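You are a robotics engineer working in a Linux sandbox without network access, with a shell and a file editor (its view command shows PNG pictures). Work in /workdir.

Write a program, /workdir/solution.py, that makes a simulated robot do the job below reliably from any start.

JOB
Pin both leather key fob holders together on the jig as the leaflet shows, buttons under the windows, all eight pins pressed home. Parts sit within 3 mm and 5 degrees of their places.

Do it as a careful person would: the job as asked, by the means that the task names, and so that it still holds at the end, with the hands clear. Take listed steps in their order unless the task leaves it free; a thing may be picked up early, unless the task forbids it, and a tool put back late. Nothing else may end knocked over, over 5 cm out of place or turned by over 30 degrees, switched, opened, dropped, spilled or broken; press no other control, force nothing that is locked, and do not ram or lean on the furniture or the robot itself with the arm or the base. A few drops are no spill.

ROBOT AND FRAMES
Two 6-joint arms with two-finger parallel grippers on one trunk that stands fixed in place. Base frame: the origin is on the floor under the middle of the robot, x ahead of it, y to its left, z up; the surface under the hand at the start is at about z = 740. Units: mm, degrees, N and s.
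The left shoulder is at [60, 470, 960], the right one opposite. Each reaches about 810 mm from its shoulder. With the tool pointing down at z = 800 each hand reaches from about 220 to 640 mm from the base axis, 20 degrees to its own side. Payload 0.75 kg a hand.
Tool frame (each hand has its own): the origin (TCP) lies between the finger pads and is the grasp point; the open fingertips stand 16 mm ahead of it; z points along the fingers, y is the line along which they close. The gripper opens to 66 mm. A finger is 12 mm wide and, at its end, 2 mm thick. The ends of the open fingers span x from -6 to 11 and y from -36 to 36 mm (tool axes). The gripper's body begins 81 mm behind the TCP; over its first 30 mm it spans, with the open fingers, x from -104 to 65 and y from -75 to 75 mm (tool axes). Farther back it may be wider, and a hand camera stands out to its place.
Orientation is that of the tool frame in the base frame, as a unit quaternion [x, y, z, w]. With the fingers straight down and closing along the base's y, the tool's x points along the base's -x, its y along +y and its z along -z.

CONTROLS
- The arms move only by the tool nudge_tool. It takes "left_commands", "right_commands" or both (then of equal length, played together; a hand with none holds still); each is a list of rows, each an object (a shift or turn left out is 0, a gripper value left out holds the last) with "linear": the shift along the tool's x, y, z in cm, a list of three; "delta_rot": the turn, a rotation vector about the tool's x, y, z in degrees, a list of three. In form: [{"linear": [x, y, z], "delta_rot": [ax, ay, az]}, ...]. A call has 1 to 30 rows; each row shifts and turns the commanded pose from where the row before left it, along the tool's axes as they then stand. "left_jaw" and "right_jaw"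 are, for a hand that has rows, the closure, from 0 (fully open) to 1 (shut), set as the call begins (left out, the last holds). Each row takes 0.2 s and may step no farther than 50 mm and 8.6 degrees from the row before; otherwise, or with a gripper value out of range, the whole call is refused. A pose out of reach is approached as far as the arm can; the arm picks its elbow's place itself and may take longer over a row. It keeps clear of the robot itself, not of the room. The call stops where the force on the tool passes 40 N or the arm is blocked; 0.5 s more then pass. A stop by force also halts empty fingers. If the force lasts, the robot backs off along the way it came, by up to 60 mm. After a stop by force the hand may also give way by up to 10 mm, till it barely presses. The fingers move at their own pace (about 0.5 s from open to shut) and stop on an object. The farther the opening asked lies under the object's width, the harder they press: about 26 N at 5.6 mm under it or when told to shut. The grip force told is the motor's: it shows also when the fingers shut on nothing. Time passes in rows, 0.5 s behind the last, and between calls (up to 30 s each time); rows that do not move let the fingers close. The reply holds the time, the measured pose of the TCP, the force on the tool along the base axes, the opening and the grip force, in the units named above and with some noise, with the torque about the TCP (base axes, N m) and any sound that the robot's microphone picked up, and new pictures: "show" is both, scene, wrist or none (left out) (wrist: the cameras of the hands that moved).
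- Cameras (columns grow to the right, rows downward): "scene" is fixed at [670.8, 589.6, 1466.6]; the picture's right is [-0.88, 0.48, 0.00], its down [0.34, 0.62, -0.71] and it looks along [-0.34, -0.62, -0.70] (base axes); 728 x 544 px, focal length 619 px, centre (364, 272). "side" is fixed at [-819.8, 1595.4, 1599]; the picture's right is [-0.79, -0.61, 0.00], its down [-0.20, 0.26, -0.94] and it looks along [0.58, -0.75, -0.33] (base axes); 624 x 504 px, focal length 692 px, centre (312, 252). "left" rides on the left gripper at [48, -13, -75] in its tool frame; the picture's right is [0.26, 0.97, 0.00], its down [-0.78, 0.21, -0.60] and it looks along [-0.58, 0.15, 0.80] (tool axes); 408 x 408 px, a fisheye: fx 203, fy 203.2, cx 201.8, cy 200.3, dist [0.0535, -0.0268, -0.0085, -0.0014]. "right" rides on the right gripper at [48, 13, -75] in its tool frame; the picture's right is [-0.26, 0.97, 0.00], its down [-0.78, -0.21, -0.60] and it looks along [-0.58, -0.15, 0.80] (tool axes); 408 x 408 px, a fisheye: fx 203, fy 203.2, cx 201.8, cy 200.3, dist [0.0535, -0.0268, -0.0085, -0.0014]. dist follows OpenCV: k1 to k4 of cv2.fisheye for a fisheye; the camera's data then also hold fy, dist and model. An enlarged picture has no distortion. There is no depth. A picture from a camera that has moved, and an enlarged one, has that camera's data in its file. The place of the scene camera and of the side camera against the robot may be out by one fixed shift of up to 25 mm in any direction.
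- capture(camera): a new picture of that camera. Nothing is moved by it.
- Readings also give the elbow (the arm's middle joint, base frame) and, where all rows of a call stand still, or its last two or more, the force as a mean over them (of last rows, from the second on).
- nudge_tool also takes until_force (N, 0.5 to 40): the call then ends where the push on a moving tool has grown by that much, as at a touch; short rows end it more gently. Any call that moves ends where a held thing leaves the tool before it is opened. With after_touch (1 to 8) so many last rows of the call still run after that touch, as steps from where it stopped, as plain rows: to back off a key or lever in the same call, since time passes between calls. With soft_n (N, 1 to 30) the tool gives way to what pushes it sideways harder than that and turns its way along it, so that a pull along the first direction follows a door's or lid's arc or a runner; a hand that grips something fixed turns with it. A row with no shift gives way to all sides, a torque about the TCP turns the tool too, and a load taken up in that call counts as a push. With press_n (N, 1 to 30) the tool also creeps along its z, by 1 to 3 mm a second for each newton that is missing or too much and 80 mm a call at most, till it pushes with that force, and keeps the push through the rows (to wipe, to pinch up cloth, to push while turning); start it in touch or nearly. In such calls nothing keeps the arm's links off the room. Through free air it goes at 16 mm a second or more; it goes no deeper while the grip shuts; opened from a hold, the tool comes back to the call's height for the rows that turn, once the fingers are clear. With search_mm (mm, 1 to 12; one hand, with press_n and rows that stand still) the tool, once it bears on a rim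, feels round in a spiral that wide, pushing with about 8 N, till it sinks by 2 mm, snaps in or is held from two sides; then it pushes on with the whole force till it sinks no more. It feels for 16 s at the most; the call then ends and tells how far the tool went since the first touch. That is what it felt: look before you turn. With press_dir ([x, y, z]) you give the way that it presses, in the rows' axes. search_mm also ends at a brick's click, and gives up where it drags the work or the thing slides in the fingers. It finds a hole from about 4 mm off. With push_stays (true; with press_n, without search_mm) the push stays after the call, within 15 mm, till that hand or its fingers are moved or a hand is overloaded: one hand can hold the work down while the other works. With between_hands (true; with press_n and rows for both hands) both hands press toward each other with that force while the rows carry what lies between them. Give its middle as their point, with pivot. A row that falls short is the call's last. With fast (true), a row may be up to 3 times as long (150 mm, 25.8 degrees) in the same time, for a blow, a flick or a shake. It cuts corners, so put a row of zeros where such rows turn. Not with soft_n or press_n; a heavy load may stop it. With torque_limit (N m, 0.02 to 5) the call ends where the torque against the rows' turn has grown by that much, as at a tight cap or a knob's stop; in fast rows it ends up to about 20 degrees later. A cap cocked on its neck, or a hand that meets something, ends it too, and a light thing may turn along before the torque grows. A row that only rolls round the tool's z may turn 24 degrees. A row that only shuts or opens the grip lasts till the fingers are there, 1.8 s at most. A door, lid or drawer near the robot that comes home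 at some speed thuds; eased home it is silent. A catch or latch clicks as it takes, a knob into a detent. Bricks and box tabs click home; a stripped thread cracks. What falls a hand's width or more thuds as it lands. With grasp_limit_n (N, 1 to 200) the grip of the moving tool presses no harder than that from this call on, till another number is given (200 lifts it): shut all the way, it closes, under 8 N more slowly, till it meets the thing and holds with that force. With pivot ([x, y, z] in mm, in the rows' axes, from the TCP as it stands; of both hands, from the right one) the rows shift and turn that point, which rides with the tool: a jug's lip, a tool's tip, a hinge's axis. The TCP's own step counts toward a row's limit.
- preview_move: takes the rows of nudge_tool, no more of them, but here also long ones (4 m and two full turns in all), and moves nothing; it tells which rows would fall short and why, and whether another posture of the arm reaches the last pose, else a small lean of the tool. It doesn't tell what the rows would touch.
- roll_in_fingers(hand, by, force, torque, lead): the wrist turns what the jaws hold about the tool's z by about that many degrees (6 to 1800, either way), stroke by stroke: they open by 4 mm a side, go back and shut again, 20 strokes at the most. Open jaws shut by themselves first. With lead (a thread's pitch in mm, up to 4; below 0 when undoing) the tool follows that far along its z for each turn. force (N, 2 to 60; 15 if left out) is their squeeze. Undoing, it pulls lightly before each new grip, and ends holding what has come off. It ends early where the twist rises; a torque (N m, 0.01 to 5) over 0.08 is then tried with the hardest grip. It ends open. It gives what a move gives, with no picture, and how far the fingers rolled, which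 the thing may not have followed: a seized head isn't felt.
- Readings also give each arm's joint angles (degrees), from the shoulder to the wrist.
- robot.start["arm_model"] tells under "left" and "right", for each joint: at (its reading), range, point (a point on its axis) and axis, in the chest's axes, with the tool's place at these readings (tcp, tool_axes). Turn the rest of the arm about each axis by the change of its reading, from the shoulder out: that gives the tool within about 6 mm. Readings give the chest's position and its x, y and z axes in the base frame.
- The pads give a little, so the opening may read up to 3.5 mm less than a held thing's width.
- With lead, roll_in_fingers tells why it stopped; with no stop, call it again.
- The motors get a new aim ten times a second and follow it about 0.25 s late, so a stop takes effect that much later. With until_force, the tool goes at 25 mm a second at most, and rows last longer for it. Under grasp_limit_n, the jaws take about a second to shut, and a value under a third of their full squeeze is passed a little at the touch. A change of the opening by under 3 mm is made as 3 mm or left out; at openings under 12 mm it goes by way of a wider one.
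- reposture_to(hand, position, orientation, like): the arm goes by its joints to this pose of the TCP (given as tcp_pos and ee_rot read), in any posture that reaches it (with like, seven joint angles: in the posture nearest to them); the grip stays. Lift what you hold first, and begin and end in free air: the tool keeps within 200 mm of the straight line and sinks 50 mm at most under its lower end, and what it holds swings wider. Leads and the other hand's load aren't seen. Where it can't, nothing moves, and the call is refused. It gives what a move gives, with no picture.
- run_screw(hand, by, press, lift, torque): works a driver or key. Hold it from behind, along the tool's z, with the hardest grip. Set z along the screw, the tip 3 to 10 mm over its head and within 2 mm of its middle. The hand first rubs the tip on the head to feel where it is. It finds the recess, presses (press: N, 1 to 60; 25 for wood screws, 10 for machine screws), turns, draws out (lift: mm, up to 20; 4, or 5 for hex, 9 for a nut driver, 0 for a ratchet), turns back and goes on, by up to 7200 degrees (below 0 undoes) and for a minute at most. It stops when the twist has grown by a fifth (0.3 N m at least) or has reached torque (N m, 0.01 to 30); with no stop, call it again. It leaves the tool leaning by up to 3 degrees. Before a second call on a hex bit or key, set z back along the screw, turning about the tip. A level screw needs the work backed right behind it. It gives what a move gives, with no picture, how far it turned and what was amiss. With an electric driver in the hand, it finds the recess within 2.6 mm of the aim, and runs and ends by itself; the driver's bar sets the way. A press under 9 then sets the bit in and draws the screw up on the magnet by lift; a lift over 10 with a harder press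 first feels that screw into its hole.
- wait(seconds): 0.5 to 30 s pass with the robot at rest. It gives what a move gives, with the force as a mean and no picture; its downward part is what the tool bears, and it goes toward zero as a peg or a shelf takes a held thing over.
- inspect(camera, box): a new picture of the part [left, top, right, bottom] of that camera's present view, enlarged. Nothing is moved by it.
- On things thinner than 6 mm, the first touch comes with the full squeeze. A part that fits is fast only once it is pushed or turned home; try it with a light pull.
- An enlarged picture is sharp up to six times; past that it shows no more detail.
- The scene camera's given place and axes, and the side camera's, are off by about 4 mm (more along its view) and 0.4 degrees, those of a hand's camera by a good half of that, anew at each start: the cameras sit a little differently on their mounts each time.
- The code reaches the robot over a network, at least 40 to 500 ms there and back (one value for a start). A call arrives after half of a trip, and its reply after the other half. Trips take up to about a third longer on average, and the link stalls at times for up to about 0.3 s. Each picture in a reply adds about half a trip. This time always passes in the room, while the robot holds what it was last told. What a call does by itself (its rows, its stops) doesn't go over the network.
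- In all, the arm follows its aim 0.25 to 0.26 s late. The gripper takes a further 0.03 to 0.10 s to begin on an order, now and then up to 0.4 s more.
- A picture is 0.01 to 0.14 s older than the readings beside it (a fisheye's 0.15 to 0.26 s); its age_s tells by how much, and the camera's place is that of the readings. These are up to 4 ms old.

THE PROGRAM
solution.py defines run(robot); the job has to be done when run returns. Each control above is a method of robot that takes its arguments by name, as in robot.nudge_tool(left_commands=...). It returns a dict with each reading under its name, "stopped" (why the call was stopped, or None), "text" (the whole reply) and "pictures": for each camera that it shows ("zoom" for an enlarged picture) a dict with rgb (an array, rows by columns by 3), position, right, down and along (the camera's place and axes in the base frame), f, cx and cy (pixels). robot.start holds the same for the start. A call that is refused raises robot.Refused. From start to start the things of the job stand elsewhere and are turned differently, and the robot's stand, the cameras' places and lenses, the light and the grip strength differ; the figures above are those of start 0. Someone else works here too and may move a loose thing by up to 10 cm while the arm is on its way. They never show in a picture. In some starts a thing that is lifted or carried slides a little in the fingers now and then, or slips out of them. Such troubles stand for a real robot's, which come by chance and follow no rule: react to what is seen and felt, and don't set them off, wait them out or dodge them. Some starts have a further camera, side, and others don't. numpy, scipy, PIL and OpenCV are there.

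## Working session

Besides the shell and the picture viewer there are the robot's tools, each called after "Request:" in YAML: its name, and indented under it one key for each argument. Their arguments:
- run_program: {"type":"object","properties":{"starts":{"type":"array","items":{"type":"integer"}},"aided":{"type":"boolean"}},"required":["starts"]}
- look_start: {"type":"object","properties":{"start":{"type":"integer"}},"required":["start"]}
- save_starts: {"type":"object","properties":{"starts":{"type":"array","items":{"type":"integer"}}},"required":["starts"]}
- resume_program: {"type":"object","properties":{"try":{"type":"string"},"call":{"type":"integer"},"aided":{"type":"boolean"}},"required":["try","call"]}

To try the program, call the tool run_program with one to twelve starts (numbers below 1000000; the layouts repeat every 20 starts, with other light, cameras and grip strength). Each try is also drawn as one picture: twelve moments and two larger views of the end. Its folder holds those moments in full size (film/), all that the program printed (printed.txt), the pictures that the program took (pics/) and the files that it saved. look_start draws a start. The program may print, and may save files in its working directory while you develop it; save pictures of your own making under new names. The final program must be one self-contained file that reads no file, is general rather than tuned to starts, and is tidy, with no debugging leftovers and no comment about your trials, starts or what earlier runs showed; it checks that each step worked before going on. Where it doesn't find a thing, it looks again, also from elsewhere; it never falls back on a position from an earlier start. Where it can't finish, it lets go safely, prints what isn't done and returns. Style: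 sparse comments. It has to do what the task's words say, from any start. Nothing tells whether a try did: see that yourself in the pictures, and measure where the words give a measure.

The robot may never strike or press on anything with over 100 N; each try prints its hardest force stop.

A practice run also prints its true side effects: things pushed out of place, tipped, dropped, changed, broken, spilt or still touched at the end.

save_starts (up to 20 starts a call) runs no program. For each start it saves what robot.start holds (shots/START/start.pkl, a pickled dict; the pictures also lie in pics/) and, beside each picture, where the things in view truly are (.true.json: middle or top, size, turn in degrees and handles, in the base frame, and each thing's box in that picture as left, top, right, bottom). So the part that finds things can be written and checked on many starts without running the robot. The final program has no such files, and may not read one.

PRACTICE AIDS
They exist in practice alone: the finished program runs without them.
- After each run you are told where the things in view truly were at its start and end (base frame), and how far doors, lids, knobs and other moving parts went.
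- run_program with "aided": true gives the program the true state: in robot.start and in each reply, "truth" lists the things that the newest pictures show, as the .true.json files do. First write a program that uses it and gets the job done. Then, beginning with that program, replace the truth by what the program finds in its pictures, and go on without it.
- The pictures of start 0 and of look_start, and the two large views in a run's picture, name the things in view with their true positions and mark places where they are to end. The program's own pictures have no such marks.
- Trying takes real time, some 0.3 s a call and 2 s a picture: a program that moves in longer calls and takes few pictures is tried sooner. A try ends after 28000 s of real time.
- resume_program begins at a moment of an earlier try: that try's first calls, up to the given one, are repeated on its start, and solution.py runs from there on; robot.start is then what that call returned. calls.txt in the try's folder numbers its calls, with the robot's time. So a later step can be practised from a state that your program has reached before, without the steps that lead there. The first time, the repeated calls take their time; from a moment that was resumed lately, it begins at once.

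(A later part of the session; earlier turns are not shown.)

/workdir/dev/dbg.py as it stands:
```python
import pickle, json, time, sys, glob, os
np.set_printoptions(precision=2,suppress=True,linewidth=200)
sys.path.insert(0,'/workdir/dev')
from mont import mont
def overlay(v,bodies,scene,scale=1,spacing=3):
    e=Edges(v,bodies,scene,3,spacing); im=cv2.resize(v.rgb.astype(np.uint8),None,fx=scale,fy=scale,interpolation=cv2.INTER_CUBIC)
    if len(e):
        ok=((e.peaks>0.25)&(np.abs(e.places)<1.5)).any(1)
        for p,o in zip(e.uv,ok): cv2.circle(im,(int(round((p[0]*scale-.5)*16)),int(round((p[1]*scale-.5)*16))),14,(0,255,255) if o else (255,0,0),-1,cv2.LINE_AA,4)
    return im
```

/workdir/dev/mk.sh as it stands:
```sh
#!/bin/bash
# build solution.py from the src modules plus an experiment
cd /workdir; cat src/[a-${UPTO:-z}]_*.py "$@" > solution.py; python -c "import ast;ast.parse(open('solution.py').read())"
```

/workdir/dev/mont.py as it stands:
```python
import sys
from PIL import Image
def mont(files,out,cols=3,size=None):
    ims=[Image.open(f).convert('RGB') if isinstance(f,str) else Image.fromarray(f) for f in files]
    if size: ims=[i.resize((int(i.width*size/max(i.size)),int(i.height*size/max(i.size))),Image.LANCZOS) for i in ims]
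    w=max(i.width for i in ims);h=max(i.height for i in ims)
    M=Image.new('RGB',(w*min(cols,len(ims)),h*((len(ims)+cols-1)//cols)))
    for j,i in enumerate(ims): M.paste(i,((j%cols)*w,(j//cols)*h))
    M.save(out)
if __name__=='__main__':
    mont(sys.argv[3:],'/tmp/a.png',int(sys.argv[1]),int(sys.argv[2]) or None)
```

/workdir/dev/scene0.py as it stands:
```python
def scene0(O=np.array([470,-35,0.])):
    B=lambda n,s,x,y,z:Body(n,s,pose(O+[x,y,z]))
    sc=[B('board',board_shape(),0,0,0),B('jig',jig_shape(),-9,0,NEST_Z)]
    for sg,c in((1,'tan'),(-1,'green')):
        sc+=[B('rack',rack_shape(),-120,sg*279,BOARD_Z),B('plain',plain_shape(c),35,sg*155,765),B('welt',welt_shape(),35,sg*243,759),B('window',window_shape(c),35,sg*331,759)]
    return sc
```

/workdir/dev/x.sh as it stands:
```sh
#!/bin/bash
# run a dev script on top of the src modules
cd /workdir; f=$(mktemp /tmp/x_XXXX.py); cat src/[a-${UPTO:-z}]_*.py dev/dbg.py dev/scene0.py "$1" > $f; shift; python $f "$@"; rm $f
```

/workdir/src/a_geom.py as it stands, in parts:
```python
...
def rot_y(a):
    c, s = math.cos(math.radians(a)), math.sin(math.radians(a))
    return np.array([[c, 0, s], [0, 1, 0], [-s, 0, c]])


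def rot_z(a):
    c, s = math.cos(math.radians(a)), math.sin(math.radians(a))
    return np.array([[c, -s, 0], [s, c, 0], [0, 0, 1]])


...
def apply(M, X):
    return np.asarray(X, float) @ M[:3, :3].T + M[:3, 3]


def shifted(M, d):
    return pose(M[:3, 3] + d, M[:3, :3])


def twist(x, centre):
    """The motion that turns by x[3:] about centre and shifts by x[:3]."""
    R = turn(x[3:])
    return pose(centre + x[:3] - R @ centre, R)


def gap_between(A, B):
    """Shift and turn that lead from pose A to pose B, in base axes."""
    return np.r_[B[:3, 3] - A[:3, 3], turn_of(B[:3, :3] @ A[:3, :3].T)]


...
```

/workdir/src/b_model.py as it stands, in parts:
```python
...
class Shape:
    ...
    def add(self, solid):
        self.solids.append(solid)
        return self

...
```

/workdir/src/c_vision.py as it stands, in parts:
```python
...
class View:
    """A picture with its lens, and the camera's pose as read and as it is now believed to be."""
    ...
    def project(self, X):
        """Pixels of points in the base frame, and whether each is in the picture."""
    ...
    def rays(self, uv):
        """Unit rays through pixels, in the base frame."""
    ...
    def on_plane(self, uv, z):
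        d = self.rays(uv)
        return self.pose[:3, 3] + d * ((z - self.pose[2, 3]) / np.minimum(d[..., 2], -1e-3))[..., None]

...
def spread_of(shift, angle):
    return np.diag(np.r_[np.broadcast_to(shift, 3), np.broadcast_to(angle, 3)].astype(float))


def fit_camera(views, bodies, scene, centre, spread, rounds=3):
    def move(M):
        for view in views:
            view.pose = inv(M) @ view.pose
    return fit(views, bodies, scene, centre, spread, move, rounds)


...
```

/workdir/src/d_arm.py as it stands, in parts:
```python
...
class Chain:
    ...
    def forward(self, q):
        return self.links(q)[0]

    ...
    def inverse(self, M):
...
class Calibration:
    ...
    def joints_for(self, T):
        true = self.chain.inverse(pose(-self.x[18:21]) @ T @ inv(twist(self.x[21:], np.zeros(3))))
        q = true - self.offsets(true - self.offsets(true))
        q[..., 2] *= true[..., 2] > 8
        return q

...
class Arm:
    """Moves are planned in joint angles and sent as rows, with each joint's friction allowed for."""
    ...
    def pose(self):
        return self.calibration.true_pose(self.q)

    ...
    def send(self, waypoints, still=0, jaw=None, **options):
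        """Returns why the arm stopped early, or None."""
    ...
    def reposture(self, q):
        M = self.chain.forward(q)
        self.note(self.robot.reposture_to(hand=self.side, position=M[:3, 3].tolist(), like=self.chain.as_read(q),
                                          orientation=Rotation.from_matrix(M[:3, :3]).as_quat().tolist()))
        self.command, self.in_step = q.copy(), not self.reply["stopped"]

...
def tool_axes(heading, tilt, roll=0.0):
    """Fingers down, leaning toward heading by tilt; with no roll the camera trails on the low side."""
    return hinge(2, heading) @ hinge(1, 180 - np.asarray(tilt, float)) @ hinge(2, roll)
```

```bash
cd /workdir; cat runs/007_start0/dbg.txt
```

```text
fk [ 0.  0.  0.  0.  0. -0.] [51.67984731944057, 15.18421121351647, 0.0, 76.31385090822724, 0.1111690735564356, 89.46788025597482, 51.44869499261823] [51.7, 15.2, 0.0, 76.4, 0.1, 89.5, 51.5]
A [-52.66  59.3   45.19  22.45  61.65 118.99]
arrive [-2.4   5.4  -9.5   0.91  1.21  0.67] 3.0
 small 0 mean [-1.27  1.27 -7.14  0.51  0.5   0.02] sd [0.71 1.18 2.98 0.29 0.25 0.16]
 small 2 mean [-0.16  0.19 -2.15  0.13  0.08  0.05] sd [0.73 0.92 2.19 0.17 0.14 0.15]
 down10 mean [ 0.09  0.1   0.22 -0.09 -0.01 -0.05] sd [0.54 0.57 1.41 0.14 0.08 0.17]
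 down5  mean [-0.16  0.56 -0.69  0.13  0.11 -0.  ] sd [0.5  0.53 0.91 0.1  0.13 0.1 ]
 lag [ 0.14  2.23  0.78 -0.15  0.1   0.4  -0.06  0.26  0.29 -0.27 -0.06  0.15]
B [-56.94  53.64  65.63  68.55  43.87 -97.64]
None
arrive [ 0.4  -1.    2.8  -0.38  0.04  0.28] 67.0
 small 0 mean [-0.39 -0.45 -0.13 -0.14  0.02 -0.06] sd [0.91 0.81 1.35 0.2  0.13 0.18]
 small 2 mean [ 0.06 -0.27  0.74 -0.08 -0.04  0.04] sd [0.79 1.17 0.66 0.18 0.15 0.15]
 down10 mean [ 0.08  0.1   0.04  0.06 -0.04  0.01] sd [0.6  0.9  1.37 0.26 0.18 0.14]
 down5  mean [ 0.16 -0.2  -0.11 -0.    0.02  0.04] sd [0.85 0.66 1.46 0.24 0.29 0.12]
 lag [ 0.06  2.13  0.84  0.15  0.18 -0.1  -0.19  0.41  0.06 -0.15 -0.2  -0.37]
C [-45.08  41.04  82.94  16.81  81.72  28.66]
None
arrive [ 1.   -2.7   2.8  -0.62 -0.32  0.09] 127.7
 small 0 mean [-0.02 -0.34  0.49 -0.08 -0.06 -0.08] sd [0.65 0.95 0.94 0.17 0.18 0.12]
 small 2 mean [ 0.08 -0.01  0.15 -0.01 -0.02 -0.05] sd [0.87 0.48 0.93 0.17 0.12 0.13]
 down10 mean [ 0.21 -0.2   0.31 -0.05 -0.02 -0.06] sd [0.77 0.61 0.52 0.11 0.13 0.12]
 down5  mean [ 0.03  0.09  0.04  0.05  0.01 -0.  ] sd [0.54 0.55 0.77 0.16 0.19 0.15]
 lag [-0.01  1.73  0.88 -0.02 -0.03  0.   -0.19  0.18  0.2  -0.2  -0.41 -0.29]
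P1 0 cmd [401.43  98.31 825.84] at [399.6 100.2 822.5] F [0.49 0.04 1.4 ] lag [-0.03  0.21  0.25  0.09  0.16 -0.24] None
P1 1 cmd [401.43  98.31 818.84] at [400.   99.7 815.7] F [ 0.77 -0.61  1.59] lag [-0.06  0.25  0.15  0.21  0.11 -0.36] None
P1 2 cmd [401.43  98.31 811.84] at [399.6  99.8 808.2] F [ 0.38 -0.41  1.37] lag [-0.1   0.27  0.24  0.3   0.03 -0.63] None
P1 3 cmd [401.43  98.31 804.84] at [399.6  99.8 801.4] F [ 0.42 -0.41  1.52] lag [-0.07  0.2   0.37  0.14 -0.2  -0.32] None
P1 4 cmd [401.43  98.31 797.84] at [399.5  99.9 794. ] F [ 0.42 -0.49  1.54] lag [-0.04  0.27  0.31  0.02 -0.11 -0.2 ] None
P1 5 cmd [401.43  98.31 790.84] at [399.5  99.4 786.6] F [ 0.7  -0.67  1.36] lag [-0.09  0.39  0.19  0.05 -0.11 -0.28] None
P1 6 cmd [401.43  98.31 783.84] at [399.5  99.7 780.5] F [ 0.67 -0.59  1.25] lag [-0.06  0.25  0.23  0.03 -0.02 -0.23] None
P1 7 cmd [401.43  98.31 776.84] at [399.5  99.6 773.2] F [ 0.39 -0.64  1.56] lag [-0.02  0.29  0.25 -0.23 -0.12  0.02] None
P1 8 cmd [401.43  98.31 769.84] at [399.3  99.9 766.8] F [ 0.47 -0.68  1.56] lag [-0.06  0.19  0.29  0.03 -0.01 -0.23] None
P1 9 cmd [401.43  98.31 762.84] at [399.6  99.8 765. ] F [-6.53  7.2  16.63] lag [-0.02 -0.51  0.37 -0.19  0.46  0.01] None
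P1 10 cmd [403.14  93.22 776.08] at [398.2  97.8 765.4] F [-14.34  15.28  30.28] lag [-0.06  0.89  0.61 -0.08 -0.14 -0.12] stopped in row 3 (left hand): the force on the tool passed its limit at 45 N (the readings are from after the stop); the commanded pose is now the measured one
back [ 1.4   3.8  -3.5   0.61  0.19  0.2 ]
press 5 [401.2 101.6 764.8] [-1.27  2.07  6.6 ] None ['t: 209.8', "left joints allow a turn about the tool's z of: [180.0, -170.0]", 'stops so far: 1, the hardest at 45 N']
 after [401.2 101.6 764.8] [ 1.52 -1.34  1.91]
press 15 [401.5 101.3 764.7] [-6.59  7.64 15.61] None ['t: 214.0', "left joints allow a turn about the tool's z of: [180.0, -170.0]", 'stops so far: 1, the hardest at 45 N']
 after [401.5 101.3 764.7] [-7.31  8.43 17.91]
press 25 [401.6 101.1 764.7] [-12.27  13.65  25.52] None ['t: 218.1', "left joints allow a turn about the tool's z of: [180.0, -170.0]", 'stops so far: 1, the hardest at 45 N']
 after [401.6 101.1 764.7] [-10.85  12.    23.25]
up [ 0.23  3.9   1.68  0.38 -2.86 -0.3 ]
```

```bash
cd /workdir; cat > dev/e_move2.py <<'E'
import pickle
np.set_printoptions(precision=2,suppress=True,linewidth=200)
def run(robot):
    out=open('dbg.txt','w'); P=lambda *a:print(*a,file=out,flush=True)
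    a=Arm(robot,'left')
    T=pose([500,30,880],tool_axes(-5,55,0)); a.reposture(a.calibration.joints_for(T))
    def by(d,n=1,still=0,**kw):
        c=a.chain.forward(a.command); return a.send([a.chain.inverse(shifted(c,np.array(d)*(k+1)/n)) for k in range(n)],still,**kw)
    for name,d,n,still,kw in (('0.002',.002,1,0,{}),('0.05',.05,1,0,{}),('0.3',.3,1,0,{}),('1',1,1,0,{}),('1 in 5',1,5,0,{}),('1 still3',1,1,3,{}),('3',3,1,0,{}),('3 in 10',3,10,0,{}),('1 until',1,1,0,dict(until_force=20)),('1 soft',1,1,0,dict(soft_n=25))):
        E=[]
        for i in range(12):
            by([0,0,-d],n,still,**kw); E.append(gap_between(a.chain.forward(a.command),a.read))
        E=np.array(E); P(name,'mean',E.mean(0),'sd',E.std(0),'sd diff',np.diff(E,axis=0).std(0))
        if name in('0.05','1 still3'): P(E[:,:3].T)
E
dev/mk.sh dev/e_move2.py
```

```text
(no output)
```

Request:
run_program:
  starts: [21]
  aided: true

```text
start 21: the program ran to its end; ended at 142 s after 121 calls; force stops 1, the hardest at 40 N; side effects: fob jig is still touched; picture: runs/008_start21/film.png
truly, at the start (base frame, mm): plain shell middle [505.0, 120.0, 763.0], turned 0.0 degrees; car remote middle [407.0, 118.0, 761.0], turned 128.0 degrees; ring welt middle [488.0, 208.0, 761.0], turned 0.0 degrees; window shell middle [505.0, 296.0, 765.0], turned 0.0 degrees; plain shell middle [505.0, -190.0, 763.0], turned 0.0 degrees; car remote middle [370.0, -185.0, 761.0], turned 0.0 degrees; ring welt middle [489.0, -278.0, 761.0], turned 0.0 degrees; window shell middle [505.0, -366.0, 765.0], turned 0.0 degrees; stitching pin middle [325.0, -29.0, 758.0], turned 43.0 degrees; stitching pin middle [295.0, -31.0, 746.0], turned 76.0 degrees; stitching pin middle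 [377.0, 297.0, 758.0], turned -39.0 degrees; stitching pin middle [321.0, 257.0, 758.0], turned -34.0 degrees; stitching pin middle [350.0, -106.0, 758.0], turned 59.0 degrees; stitching pin middle [347.0, -221.0, 758.0], turned 72.0 degrees; stitching pin middle [377.0, -224.0, 758.0], turned 66.0 degrees; stitching pin middle [295.0, -311.0, 750.0], turned -36.0 degrees
truly, at the end (base frame, mm): plain shell middle [505.0, 120.0, 763.0], turned 0.0 degrees; car remote middle [407.0, 118.0, 761.0], turned 128.0 degrees; ring welt middle [489.0, 208.0, 761.0], turned 0.0 degrees; window shell middle [505.0, 296.0, 765.0], turned 0.0 degrees; plain shell middle [505.0, -190.0, 763.0], turned 0.0 degrees; car remote middle [370.0, -185.0, 761.0], turned 0.0 degrees; ring welt middle [489.0, -278.0, 761.0], turned 0.0 degrees; window shell middle [505.0, -366.0, 765.0], turned 0.0 degrees; stitching pin middle [325.0, -29.0, 758.0], turned 43.0 degrees; stitching pin middle [295.0, -31.0, 746.0], turned 76.0 degrees; stitching pin middle [377.0, 297.0, 758.0], turned -39.0 degrees; stitching pin middle [321.0, 257.0, 758.0], turned -34.0 degrees; stitching pin middle [350.0, -106.0, 758.0], turned 59.0 degrees; stitching pin middle [347.0, -221.0, 758.0], turned 72.0 degrees; stitching pin middle [377.0, -224.0, 758.0], turned 66.0 degrees; stitching pin middle [295.0, -310.0, 750.0], turned -41.0 degrees
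```

```bash
cd /workdir; cat runs/008_start21/dbg.txt
```

```text
0.002 mean [-0.93  2.34 -6.73  0.39  0.65  0.08] sd [0.23 0.23 0.76 0.07 0.06 0.05] sd diff [0.08 0.11 0.09 0.05 0.04 0.08]
0.05 mean [-1.33  2.75 -8.46  0.6   0.77  0.03] sd [0.05 0.05 0.4  0.06 0.02 0.04] sd diff [0.05 0.05 0.08 0.03 0.02 0.03]
[[-1.4  -1.4  -1.4  -1.3  -1.3  -1.3  -1.3  -1.4  -1.3  -1.3  -1.3  -1.3 ]
 [ 2.7   2.7   2.7   2.7   2.8   2.8   2.8   2.8   2.7   2.7   2.8   2.8 ]
 [-7.83 -7.88 -8.03 -8.28 -8.33 -8.38 -8.53 -8.58 -8.83 -8.88 -8.93 -9.08]]
0.3 mean [-1.28  2.38 -7.33  0.57  0.75  0.07] sd [0.11 0.2  0.9  0.1  0.07 0.04] sd diff [0.12 0.09 0.12 0.08 0.06 0.06]
1 mean [-1.1   2.39 -5.92  0.52  0.71  0.03] sd [0.15 0.11 0.6  0.07 0.05 0.06] sd diff [0.19 0.18 0.82 0.08 0.05 0.08]
1 in 5 mean [-0.94  2.63 -5.84  0.42  0.57  0.11] sd [0.18 0.29 0.5  0.07 0.03 0.08] sd diff [0.11 0.16 0.64 0.1  0.05 0.07]
1 still3 mean [-1.69  3.49 -7.4   0.53  0.67  0.2 ] sd [0.28 0.22 1.17 0.14 0.09 0.08] sd diff [0.14 0.21 0.8  0.12 0.06 0.1 ]
[[-1.1  -1.2  -1.5  -1.5  -1.9  -1.9  -1.9  -1.9  -1.8  -1.8  -1.9  -1.9 ]
 [ 3.4   3.4   3.2   3.4   3.6   4.    3.8   3.6   3.3   3.3   3.5   3.4 ]
 [-6.08 -6.28 -6.08 -6.38 -7.68 -8.88 -9.78 -8.88 -7.58 -6.88 -7.18 -7.18]]
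3 mean [-2.39  4.18 -6.94  0.54  0.67  0.16] sd [0.43 0.61 0.92 0.13 0.09 0.09] sd diff [0.26 0.3  1.04 0.14 0.08 0.08]
3 in 10 mean [ 1.07  0.5   1.32 -0.1  -0.03  0.  ] sd [4.74 1.92 8.14 0.76 0.68 0.33] sd diff [0.97 0.56 1.24 0.38 0.14 0.33]
1 until mean [10.52 -4.74 21.22 -2.57 -1.48  0.81] sd [0.77 0.98 3.26 0.26 0.23 0.07] sd diff [0.13 0.12 0.05 0.07 0.06 0.08]
1 soft mean [10.91 -7.3  29.17 -2.66 -2.    0.53] sd [ 3.36  2.71 10.47  0.92  0.65  0.13] sd diff [ 3.59  2.98 12.12  0.95  0.76  0.09]
```

```bash
cd /workdir; cat > dev/e_move2.py <<'E'
import pickle
np.set_printoptions(precision=2,suppress=True,linewidth=200)
def run(robot):
    out=open('dbg.txt','w'); P=lambda *a:print(*a,file=out,flush=True)
    a=Arm(robot,'left')
    T=pose([500,30,990],tool_axes(-5,55,0)); a.reposture(a.calibration.joints_for(T))
    def by(d,n=1,still=0,rot=0,**kw):
        c=a.chain.forward(a.command); return a.send([a.chain.inverse(twist(np.r_[d,0,0,rot]*(k+1)/n,c[:3,3])@c) for k in range(n)],still,**kw)
    by([0,0,-20],2)
    for name,d,n,still,kw in (('0.2',[0,0,-.2],1,0,{}),('1',[0,0,-1],1,0,{}),('1 rot',[0,0,-1],1,0,dict(rot=.2)),('1 in 5',[0,0,-1],5,0,{}),('2.5',[0,0,-2.5],1,0,{}),('y .3',[0,.3,0],1,0,{}),('y1',[0,1,0],1,0,{}),('y 3',[0,3,0],1,0,{}),('y 8',[0,8,0],1,0,{})):
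        E=[]
        for i in range(14):
            by(d,n,still,**kw); E.append(gap_between(a.chain.forward(a.command),a.read))
        E=np.array(E)[2:]; P('%-7s'%name,'mean',E.mean(0),'sd',E.std(0),'sd diff',np.diff(E,axis=0).std(0))
        if name in('1','y1'): P(E[:,:3].T)
E
dev/mk.sh dev/e_move2.py
```

```text
(no output)
```

Request:
run_program:
  starts: [0,21]
  aided: true

```text
start 0: the program ran to its end; ended at 116 s after 128 calls; force stops 0; side effects: none; picture: runs/009_start0/film.png
truly, at the start (base frame, mm): plain shell middle [505.0, 120.0, 763.0], turned 0.0 degrees; car remote middle [557.0, -73.0, 761.0], turned 94.0 degrees; ring welt middle [489.0, 208.0, 761.0], turned 0.0 degrees; window shell middle [505.0, 296.0, 765.0], turned 0.0 degrees; plain shell middle [505.0, -190.0, 763.0], turned 0.0 degrees; car remote middle [363.0, -210.0, 761.0], turned -68.0 degrees; ring welt middle [489.0, -278.0, 761.0], turned 0.0 degrees; window shell middle [505.0, -366.0, 765.0], turned 0.0 degrees; stitching pin middle [293.0, -10.0, 746.0], turned 180.0 degrees; stitching pin middle [301.0, 251.0, 751.0], turned -159.0 degrees; stitching pin middle [580.0, 147.0, 758.0], turned 2.0 degrees; stitching pin middle [297.0, 12.0, 746.0], turned -163.0 degrees; stitching pin middle [541.0, 2.0, 758.0], turned 38.0 degrees; stitching pin middle [369.0, -86.0, 758.0], turned -91.0 degrees; stitching pin middle [605.0, -350.0, 746.0], turned 79.0 degrees; stitching pin middle [287.0, -338.0, 746.0], turned 180.0 degrees
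truly, at the end (base frame, mm): plain shell middle [505.0, 120.0, 763.0], turned 0.0 degrees; car remote middle [557.0, -73.0, 761.0], turned 94.0 degrees; ring welt middle [489.0, 208.0, 761.0], turned 0.0 degrees; window shell middle [505.0, 296.0, 765.0], turned 0.0 degrees; plain shell middle [505.0, -190.0, 763.0], turned 0.0 degrees; car remote middle [363.0, -210.0, 761.0], turned -68.0 degrees; ring welt middle [489.0, -278.0, 761.0], turned 0.0 degrees; window shell middle [505.0, -366.0, 765.0], turned 0.0 degrees; stitching pin middle [293.0, -10.0, 746.0], turned 180.0 degrees; stitching pin middle [301.0, 251.0, 751.0], turned -159.0 degrees; stitching pin middle [580.0, 147.0, 758.0], turned 2.0 degrees; stitching pin middle [297.0, 12.0, 746.0], turned -163.0 degrees; stitching pin middle [541.0, 2.0, 758.0], turned 38.0 degrees; stitching pin middle [369.0, -86.0, 758.0], turned -91.0 degrees; stitching pin middle [605.0, -350.0, 746.0], turned 79.0 degrees; stitching pin middle [287.0, -338.0, 746.0], turned 180.0 degrees

start 21: the program ran to its end; ended at 120 s after 128 calls; force stops 0; side effects: none; picture: runs/009_start21/film.png
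truly, at the start (base frame, mm): plain shell middle [505.0, 120.0, 763.0], turned 0.0 degrees; car remote middle [407.0, 118.0, 761.0], turned 128.0 degrees; ring welt middle [488.0, 208.0, 761.0], turned 0.0 degrees; window shell middle [505.0, 296.0, 765.0], turned 0.0 degrees; plain shell middle [505.0, -190.0, 763.0], turned 0.0 degrees; car remote middle [370.0, -185.0, 761.0], turned 0.0 degrees; ring welt middle [489.0, -278.0, 761.0], turned 0.0 degrees; window shell middle [505.0, -366.0, 765.0], turned 0.0 degrees; stitching pin middle [325.0, -29.0, 758.0], turned 43.0 degrees; stitching pin middle [295.0, -31.0, 746.0], turned 76.0 degrees; stitching pin middle [377.0, 297.0, 758.0], turned -39.0 degrees; stitching pin middle [321.0, 257.0, 758.0], turned -34.0 degrees; stitching pin middle [350.0, -106.0, 758.0], turned 59.0 degrees; stitching pin middle [347.0, -221.0, 758.0], turned 72.0 degrees; stitching pin middle [377.0, -224.0, 758.0], turned 66.0 degrees; stitching pin middle [295.0, -311.0, 750.0], turned -36.0 degrees
truly, at the end (base frame, mm): plain shell middle [505.0, 120.0, 763.0], turned 0.0 degrees; car remote middle [407.0, 118.0, 761.0], turned 128.0 degrees; ring welt middle [488.0, 208.0, 761.0], turned 0.0 degrees; window shell middle [505.0, 296.0, 765.0], turned 0.0 degrees; plain shell middle [505.0, -190.0, 763.0], turned 0.0 degrees; car remote middle [370.0, -185.0, 761.0], turned 0.0 degrees; ring welt middle [489.0, -278.0, 761.0], turned 0.0 degrees; window shell middle [505.0, -366.0, 765.0], turned 0.0 degrees; stitching pin middle [325.0, -29.0, 758.0], turned 43.0 degrees; stitching pin middle [295.0, -31.0, 746.0], turned 76.0 degrees; stitching pin middle [377.0, 297.0, 758.0], turned -39.0 degrees; stitching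 pin middle [321.0, 257.0, 758.0], turned -34.0 degrees; stitching pin middle [350.0, -106.0, 758.0], turned 59.0 degrees; stitching pin middle [347.0, -221.0, 758.0], turned 72.0 degrees; stitching pin middle [377.0, -224.0, 758.0], turned 66.0 degrees; stitching pin middle [295.0, -311.0, 750.0], turned -36.0 degrees
```

```bash
cd /workdir; cat runs/009_*/dbg.txt
```

```text
0.2     mean [-0.28  2.27 -6.25  0.73  0.68  0.2 ] sd [0.18 0.05 0.11 0.04 0.04 0.05] sd diff [0.07 0.05 0.06 0.06 0.03 0.07]
1       mean [ 0.12  1.26 -5.17  0.64  0.56  0.24] sd [0.12 0.28 0.39 0.06 0.03 0.07] sd diff [0.12 0.18 0.51 0.08 0.05 0.09]
[[-0.  -0.   0.1  0.1  0.2  0.2  0.1 -0.1  0.1  0.3  0.3  0.2]
 [ 1.8  1.8  1.4  1.2  1.2  1.2  1.1  1.1  1.4  1.1  0.9  0.9]
 [-5.  -5.  -5.3 -5.7 -5.8 -5.1 -4.6 -4.6 -5.6 -5.1 -5.5 -4.8]]
1 rot   mean [-0.57  2.68 -9.12  0.74  0.83 -0.05] sd [0.45 0.74 1.57 0.24 0.15 0.14] sd diff [0.32 0.64 1.68 0.24 0.14 0.23]
1 in 5  mean [-0.88  2.43 -6.67  0.58  0.45  0.21] sd [0.49 0.18 0.45 0.07 0.08 0.07] sd diff [0.21 0.27 0.66 0.08 0.1  0.08]
2.5     mean [-1.81  2.55 -6.27  0.54  0.39  0.22] sd [0.23 0.4  0.76 0.08 0.07 0.05] sd diff [0.12 0.16 0.65 0.07 0.08 0.1 ]
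y .3    mean [ -3.38   1.92 -11.04   0.98   0.68   0.07] sd [0.47 0.4  1.46 0.16 0.1  0.06] sd diff [0.14 0.24 0.36 0.07 0.09 0.06]
y1      mean [ -4.73   1.67 -22.44   1.85   1.22  -0.11] sd [0.37 0.37 2.46 0.2  0.12 0.05] sd diff [0.41 0.43 0.72 0.08 0.05 0.08]
[[ -4.4  -4.6  -4.8  -5.3  -5.3  -4.5  -5.2  -5.   -4.6  -4.2  -4.3  -4.5]
 [  1.4   1.7   2.    2.4   1.5   1.8   2.    2.    1.4   1.5   1.    1.3]
 [-17.3 -18.3 -20.2 -22.1 -22.1 -22.9 -24.2 -24.4 -24.3 -24.1 -24.5 -24.9]]
y 3     mean [ -4.44   1.08 -22.68   1.89   1.32  -0.03] sd [0.48 0.53 0.63 0.06 0.   0.07] sd diff [0.43 0.53 0.68 0.07 0.   0.09]
y 8     mean [ -3.85   1.83 -18.16   1.52   1.2    0.01] sd [0.47 0.44 1.51 0.13 0.08 0.04] sd diff [0.68 0.41 0.73 0.09 0.08 0.05]
0.2     mean [-0.84  2.18 -7.1   0.71  0.71  0.36] sd [0.1  0.14 0.18 0.04 0.05 0.07] sd diff [0.08 0.09 0.1  0.06 0.05 0.11]
1       mean [-0.38  0.63 -5.86  0.5   0.57  0.27] sd [0.15 0.44 0.33 0.06 0.03 0.05] sd diff [0.21 0.27 0.47 0.11 0.04 0.07]
[[-0.5 -0.5 -0.3 -0.4 -0.2 -0.4 -0.5 -0.3 -0.4 -0.2 -0.2 -0.7]
 [ 1.3  1.2  1.1  0.9  0.9  0.4  0.4  0.2  0.1  0.1  0.1  0.8]
 [-5.6 -5.4 -6.1 -6.4 -6.1 -5.9 -6.  -5.4 -5.5 -6.3 -5.6 -6. ]]
1 rot   mean [-1.17  2.55 -8.66  0.74  0.77 -0.08] sd [0.52 0.82 1.38 0.21 0.22 0.18] sd diff [0.4  0.4  1.12 0.17 0.16 0.29]
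1 in 5  mean [-1.56  2.04 -7.78  0.6   0.79  0.13] sd [0.36 0.21 0.57 0.06 0.08 0.09] sd diff [0.24 0.13 0.68 0.11 0.08 0.1 ]
2.5     mean [-2.16  2.02 -6.49  0.48  0.74  0.21] sd [0.24 0.33 0.74 0.05 0.03 0.06] sd diff [0.28 0.45 0.54 0.07 0.04 0.06]
y .3    mean [ -3.66   1.27 -10.08   0.84   0.93   0.03] sd [0.53 0.46 1.74 0.15 0.13 0.07] sd diff [0.19 0.3  0.44 0.07 0.07 0.06]
y1      mean [ -4.52   2.07 -22.07   1.78   1.56  -0.  ] sd [0.45 0.73 2.29 0.22 0.14 0.05] sd diff [0.57 0.57 0.59 0.07 0.05 0.07]
[[ -4.9  -4.9  -5.3  -4.4  -5.   -4.1  -5.   -4.3  -4.   -3.9  -4.2  -4.2]
 [  1.8   1.    1.1   1.6   1.2   2.    2.1   3.1   3.    2.2   2.8   3. ]
 [-18.2 -18.3 -19.6 -20.5 -21.3 -22.6 -23.9 -23.9 -23.9 -23.8 -24.6 -24.3]]
y 3     mean [ -4.36   2.17 -23.02   1.85   1.64  -0.03] sd [0.35 0.49 0.99 0.06 0.08 0.05] sd diff [0.29 0.53 0.52 0.06 0.09 0.08]
y 8     mean [ -3.77   2.42 -18.89   1.48   1.56   0.08] sd [0.33 0.48 1.64 0.12 0.04 0.05] sd diff [0.45 0.74 0.39 0.06 0.08 0.09]
```

```bash
cd /workdir; python - <<'E'
import json,sys,glob
sys.path.insert(0,'dev')
from mont import mont
names={}
for s in range(20):
    for f in glob.glob(f'shots/{s}/pics/*.true.json'):
        for t in json.load(open(f))['things']: names.setdefault(t['name'],set()).add(s)
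print({k:len(v) for k,v in names.items()})
for s in range(20):
    p=json.load(open(f'shots/{s}/pics/000_scene.json')); print(s,p['position'],end='; ')
mont([f'shots/{s}/pics/000_scene.png' for s in (1,3,6,7,13,16)],'/tmp/a.png',3,560)
E
```

```text
{'plain shell': 20, 'car remote': 20, 'ring welt': 20, 'window shell': 20, 'stitching pin': 20}
0 [670.8, 589.6, 1466.6]; 1 [650.6, 954.0, 1568.2]; 2 [198.5, 648.8, 1479.2]; 3 [-6.6, 310.5, 1608.4]; 4 [271.2, 637.0, 1427.4]; 5 [258.0, 671.4, 1440.8]; 6 [401.6, 718.6, 1414.0]; 7 [705.4, 627.2, 1350.3]; 8 [300.8, 990.4, 1625.2]; 9 [421.4, 1106.4, 2118.1]; 10 [409.7, 625.7, 1486.9]; 11 [445.7, 1008.7, 1577.1]; 12 [541.4, 422.6, 1589.4]; 13 [333.0, -468.1, 1743.3]; 14 [858.1, 549.6, 1423.5]; 15 [-141.4, 398.6, 1349.4]; 16 [292.2, 496.3, 1540.7]; 17 [293.2, 755.8, 1360.3]; 18 [705.0, 631.2, 1396.2]; 19 [169.2, 797.3, 1380.6]; 
```

View /tmp/a.png

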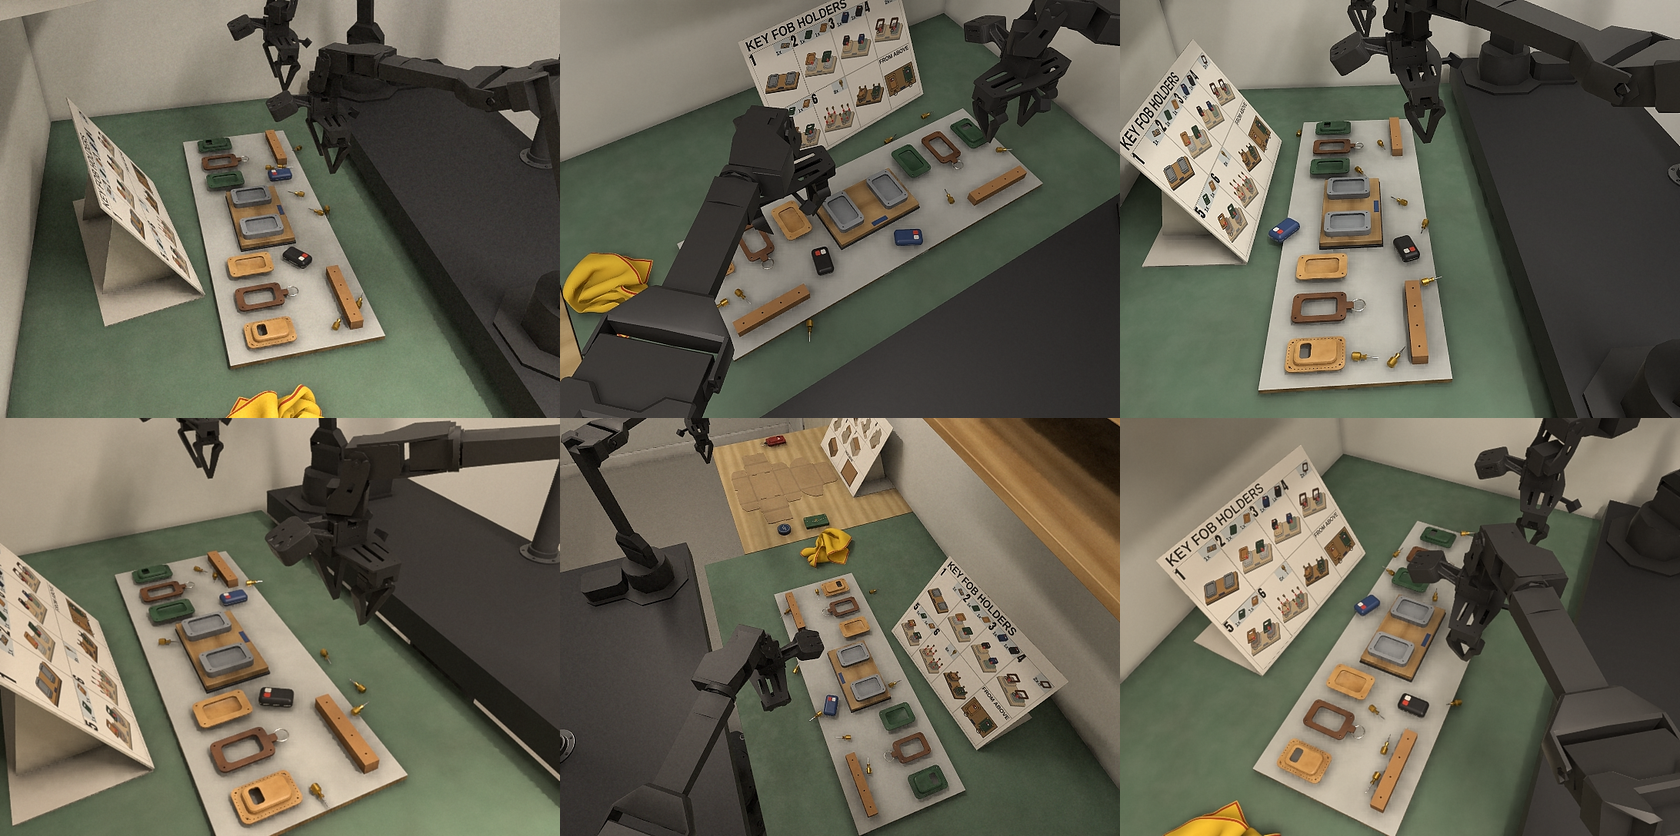

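```bash
cd /workdir; cat >> dev/scene0.py <<'E'
def origin_of(s):
    import glob
    for f in glob.glob(f'/workdir/shots/{s%20}/pics/*.true.json'):
        c=[t['centre'] for t in json.load(open(f))['things'] if t['name']=='plain shell']
        if len(c)==2: return np.r_[np.array(max(c,key=lambda p:p[1]))[:2]-[35,155],0]
E
cat > /tmp/t.py <<'E'
V={}
for s in (1,3,6,7,13,16):
    O=origin_of(s); sc=scene0(O); v=View(pickle.load(open(f'shots/{s}/start.pkl','rb'))['pictures']['scene'])
    f=fit_camera([v],sc,sc,sc[1].at,spread_of(12,.4),4); V[s]=(v,O)
off={1:(0,0),3:(560,0),6:(1120,0),7:(0,418),13:(560,418),16:(1120,418)}
def ray(s,p): return V[s][0].rays((np.array(p,float)-off[s])*1.3)
def tri(obs):
    A=0;b=0
    for s,p in obs:
        d=ray(s,p);o=V[s][0].pose[:3,3]-V[s][1];Q=np.eye(3)-np.outer(d,d);A=A+Q;b=b+Q@o
    X=np.linalg.solve(A,b); return X,[np.linalg.norm(np.cross(X-V[s][0].pose[:3,3]+V[s][1],ray(s,p))).round(1) for s,p in obs]
print('TL',tri([(13,(947,557)),(16,(1157,557)),(3,(738,40))]))
print('TR',tri([(13,(1068,685)),(16,(1303,446)),(6,(1192,40)),(1,(67,98))]))
print('BR',tri([(13,(978,748)),(16,(1365,540)),(6,(1282,140)),(3,(922,93))]))
print('BL',tri([(13,(892,620)),(16,(1262,675)),(6,(1250,262)),(1,(205,295)),(7,(153,770))]))
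for s,ps in ((3,[(790,400),(1120,205)]),(13,[(692,545),(745,810)]),(7,[(267,489),(560,738)]),(1,[(400,215),(560,410)]),(6,[(1452,92),(1545,418)])):
    for z in (800,830,860,890): print(s,z,[V[s][0].on_plane((np.array(p,float)-off[s])*1.3,z)[:2].round() for p in ps],end=' | ')
    print()
print(pickle.load(open(f'shots/0/start.pkl','rb'))['arm_model']['left']['point'])
E
dev/x.sh /tmp/t.py
```

```text
TL (array([ 327.23,  148.01, 1001.19]), [np.float64(32.1), np.float64(59.9), np.float64(48.4)])
TR (array([ 349.97, -280.17,  982.41]), [np.float64(8.0), np.float64(24.8), np.float64(47.6), np.float64(25.3)])
BR (array([ 194.67, -294.25,  753.11]), [np.float64(8.1), np.float64(41.3), np.float64(33.3), np.float64(24.6)])
BL (array([166.32, 183.91, 752.74]), [np.float64(32.6), np.float64(52.5), np.float64(44.4), np.float64(35.6), np.float64(24.3)])
3 800 [array([184., 293.]), array([ 164., -467.])] | 3 830 [array([177., 294.]), array([ 158., -437.])] | 3 860 [array([170., 295.]), array([ 152., -408.])] | 3 890 [array([163., 296.]), array([ 146., -378.])] | 
13 800 [array([189., 624.]), array([ 179., -280.])] | 13 830 [array([193., 589.]), array([ 184., -286.])] | 13 860 [array([198., 553.]), array([ 189., -293.])] | 13 890 [array([202., 518.]), array([ 194., -299.])] | 
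7 800 [array([ 132., -702.]), array([150., 362.])] | 7 830 [array([ 164., -629.]), array([180., 376.])] | 7 860 [array([ 196., -556.]), array([211., 390.])] | 7 890 [array([ 228., -483.]), array([242., 404.])] | 
1 800 [array([170.,  79.]), array([127., 575.])] | 1 830 [array([189., 114.]), array([147., 590.])] | 1 860 [array([208., 149.]), array([168., 605.])] | 1 890 [array([227., 184.]), array([189., 621.])] | 
6 800 [array([ 191., -467.]), array([204., 435.])] | 6 830 [array([ 201., -407.]), array([214., 450.])] | 6 860 [array([ 212., -347.]), array([224., 464.])] | 6 890 [array([ 223., -287.]), array([234., 479.])] | 
[[60.0, 470.0, -48.0], [60.0, 470.0, 0.0], [60.0, 470.0, 0.0], [144.2, 363.3, 274.0], [268.1, 206.4, 268.6], [330.1, 128.0, 266.0], [328.8, 129.2, 161.3]]
```

```bash
cd /workdir; cat >> /tmp/t.py <<'E'
from scipy.optimize import least_squares
obs={13:dict(TL=(947,557),TR=(1068,685),BR=(978,748),BL=(892,620)),16:dict(TL=(1157,557),TR=(1303,446),BR=(1365,540),BL=(1262,675)),6:dict(TR=(1192,40),BR=(1282,140),BL=(1250,262)),3:dict(TL=(738,40),BR=(922,93))}
def res(x):
    o=[]
    for k,(s,d) in enumerate(obs.items()):
        w,h,lean,z0=x[:4]; M=pose(V[s][1]+np.r_[x[4+3*k:6+3*k],z0],rot_z(x[6+3*k])@rot_y(lean))
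        for n,p in d.items(): o.append(V[s][0].project(apply(M,[0,w/2*(1 if n[1]=='L' else -1),h*(n[0]=='T')]))[0]-(np.array(p)-off[s])*1.3)
    return np.concatenate(o+[[(x[3]-742)/2]])
r=least_squares(res,np.r_[480,300,30,742,[180,0,0]*4]); print(r.x[:4],r.x[4:].reshape(-1,3),r.fun)
E
dev/x.sh /tmp/t.py | tail -8
```

```text
7 800 [array([ 132., -702.]), array([150., 362.])] | 7 830 [array([ 164., -629.]), array([180., 376.])] | 7 860 [array([ 196., -556.]), array([211., 390.])] | 7 890 [array([ 228., -483.]), array([242., 404.])] | 
1 800 [array([170.,  79.]), array([127., 575.])] | 1 830 [array([189., 114.]), array([147., 590.])] | 1 860 [array([208., 149.]), array([168., 605.])] | 1 890 [array([227., 184.]), array([189., 621.])] | 
6 800 [array([ 191., -467.]), array([204., 435.])] | 6 830 [array([ 201., -407.]), array([214., 450.])] | 6 860 [array([ 212., -347.]), array([224., 464.])] | 6 890 [array([ 223., -287.]), array([234., 479.])] | 
[[60.0, 470.0, -48.0], [60.0, 470.0, 0.0], [60.0, 470.0, 0.0], [144.2, 363.3, 274.0], [268.1, 206.4, 268.6], [330.1, 128.0, 266.0], [328.8, 129.2, 161.3]]
[436.25 291.49  30.38 742.85] [[ 178.61  -83.26    5.65]
 [ 217.21  -21.28   -2.93]
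 [ 171.76 -103.78   -0.2 ]
 [ 207.08 -128.16    4.31]] [ 2.4  -4.42 -0.99 -1.63 -1.13  0.65  0.06  6.58  1.58  4.45 -0.83 -4.63 -0.12  7.54 -1.04 -6.12  2.33  1.73 -2.73 -2.51  0.03  0.94 -3.34  0.99  4.35 -2.62  0.43]
```

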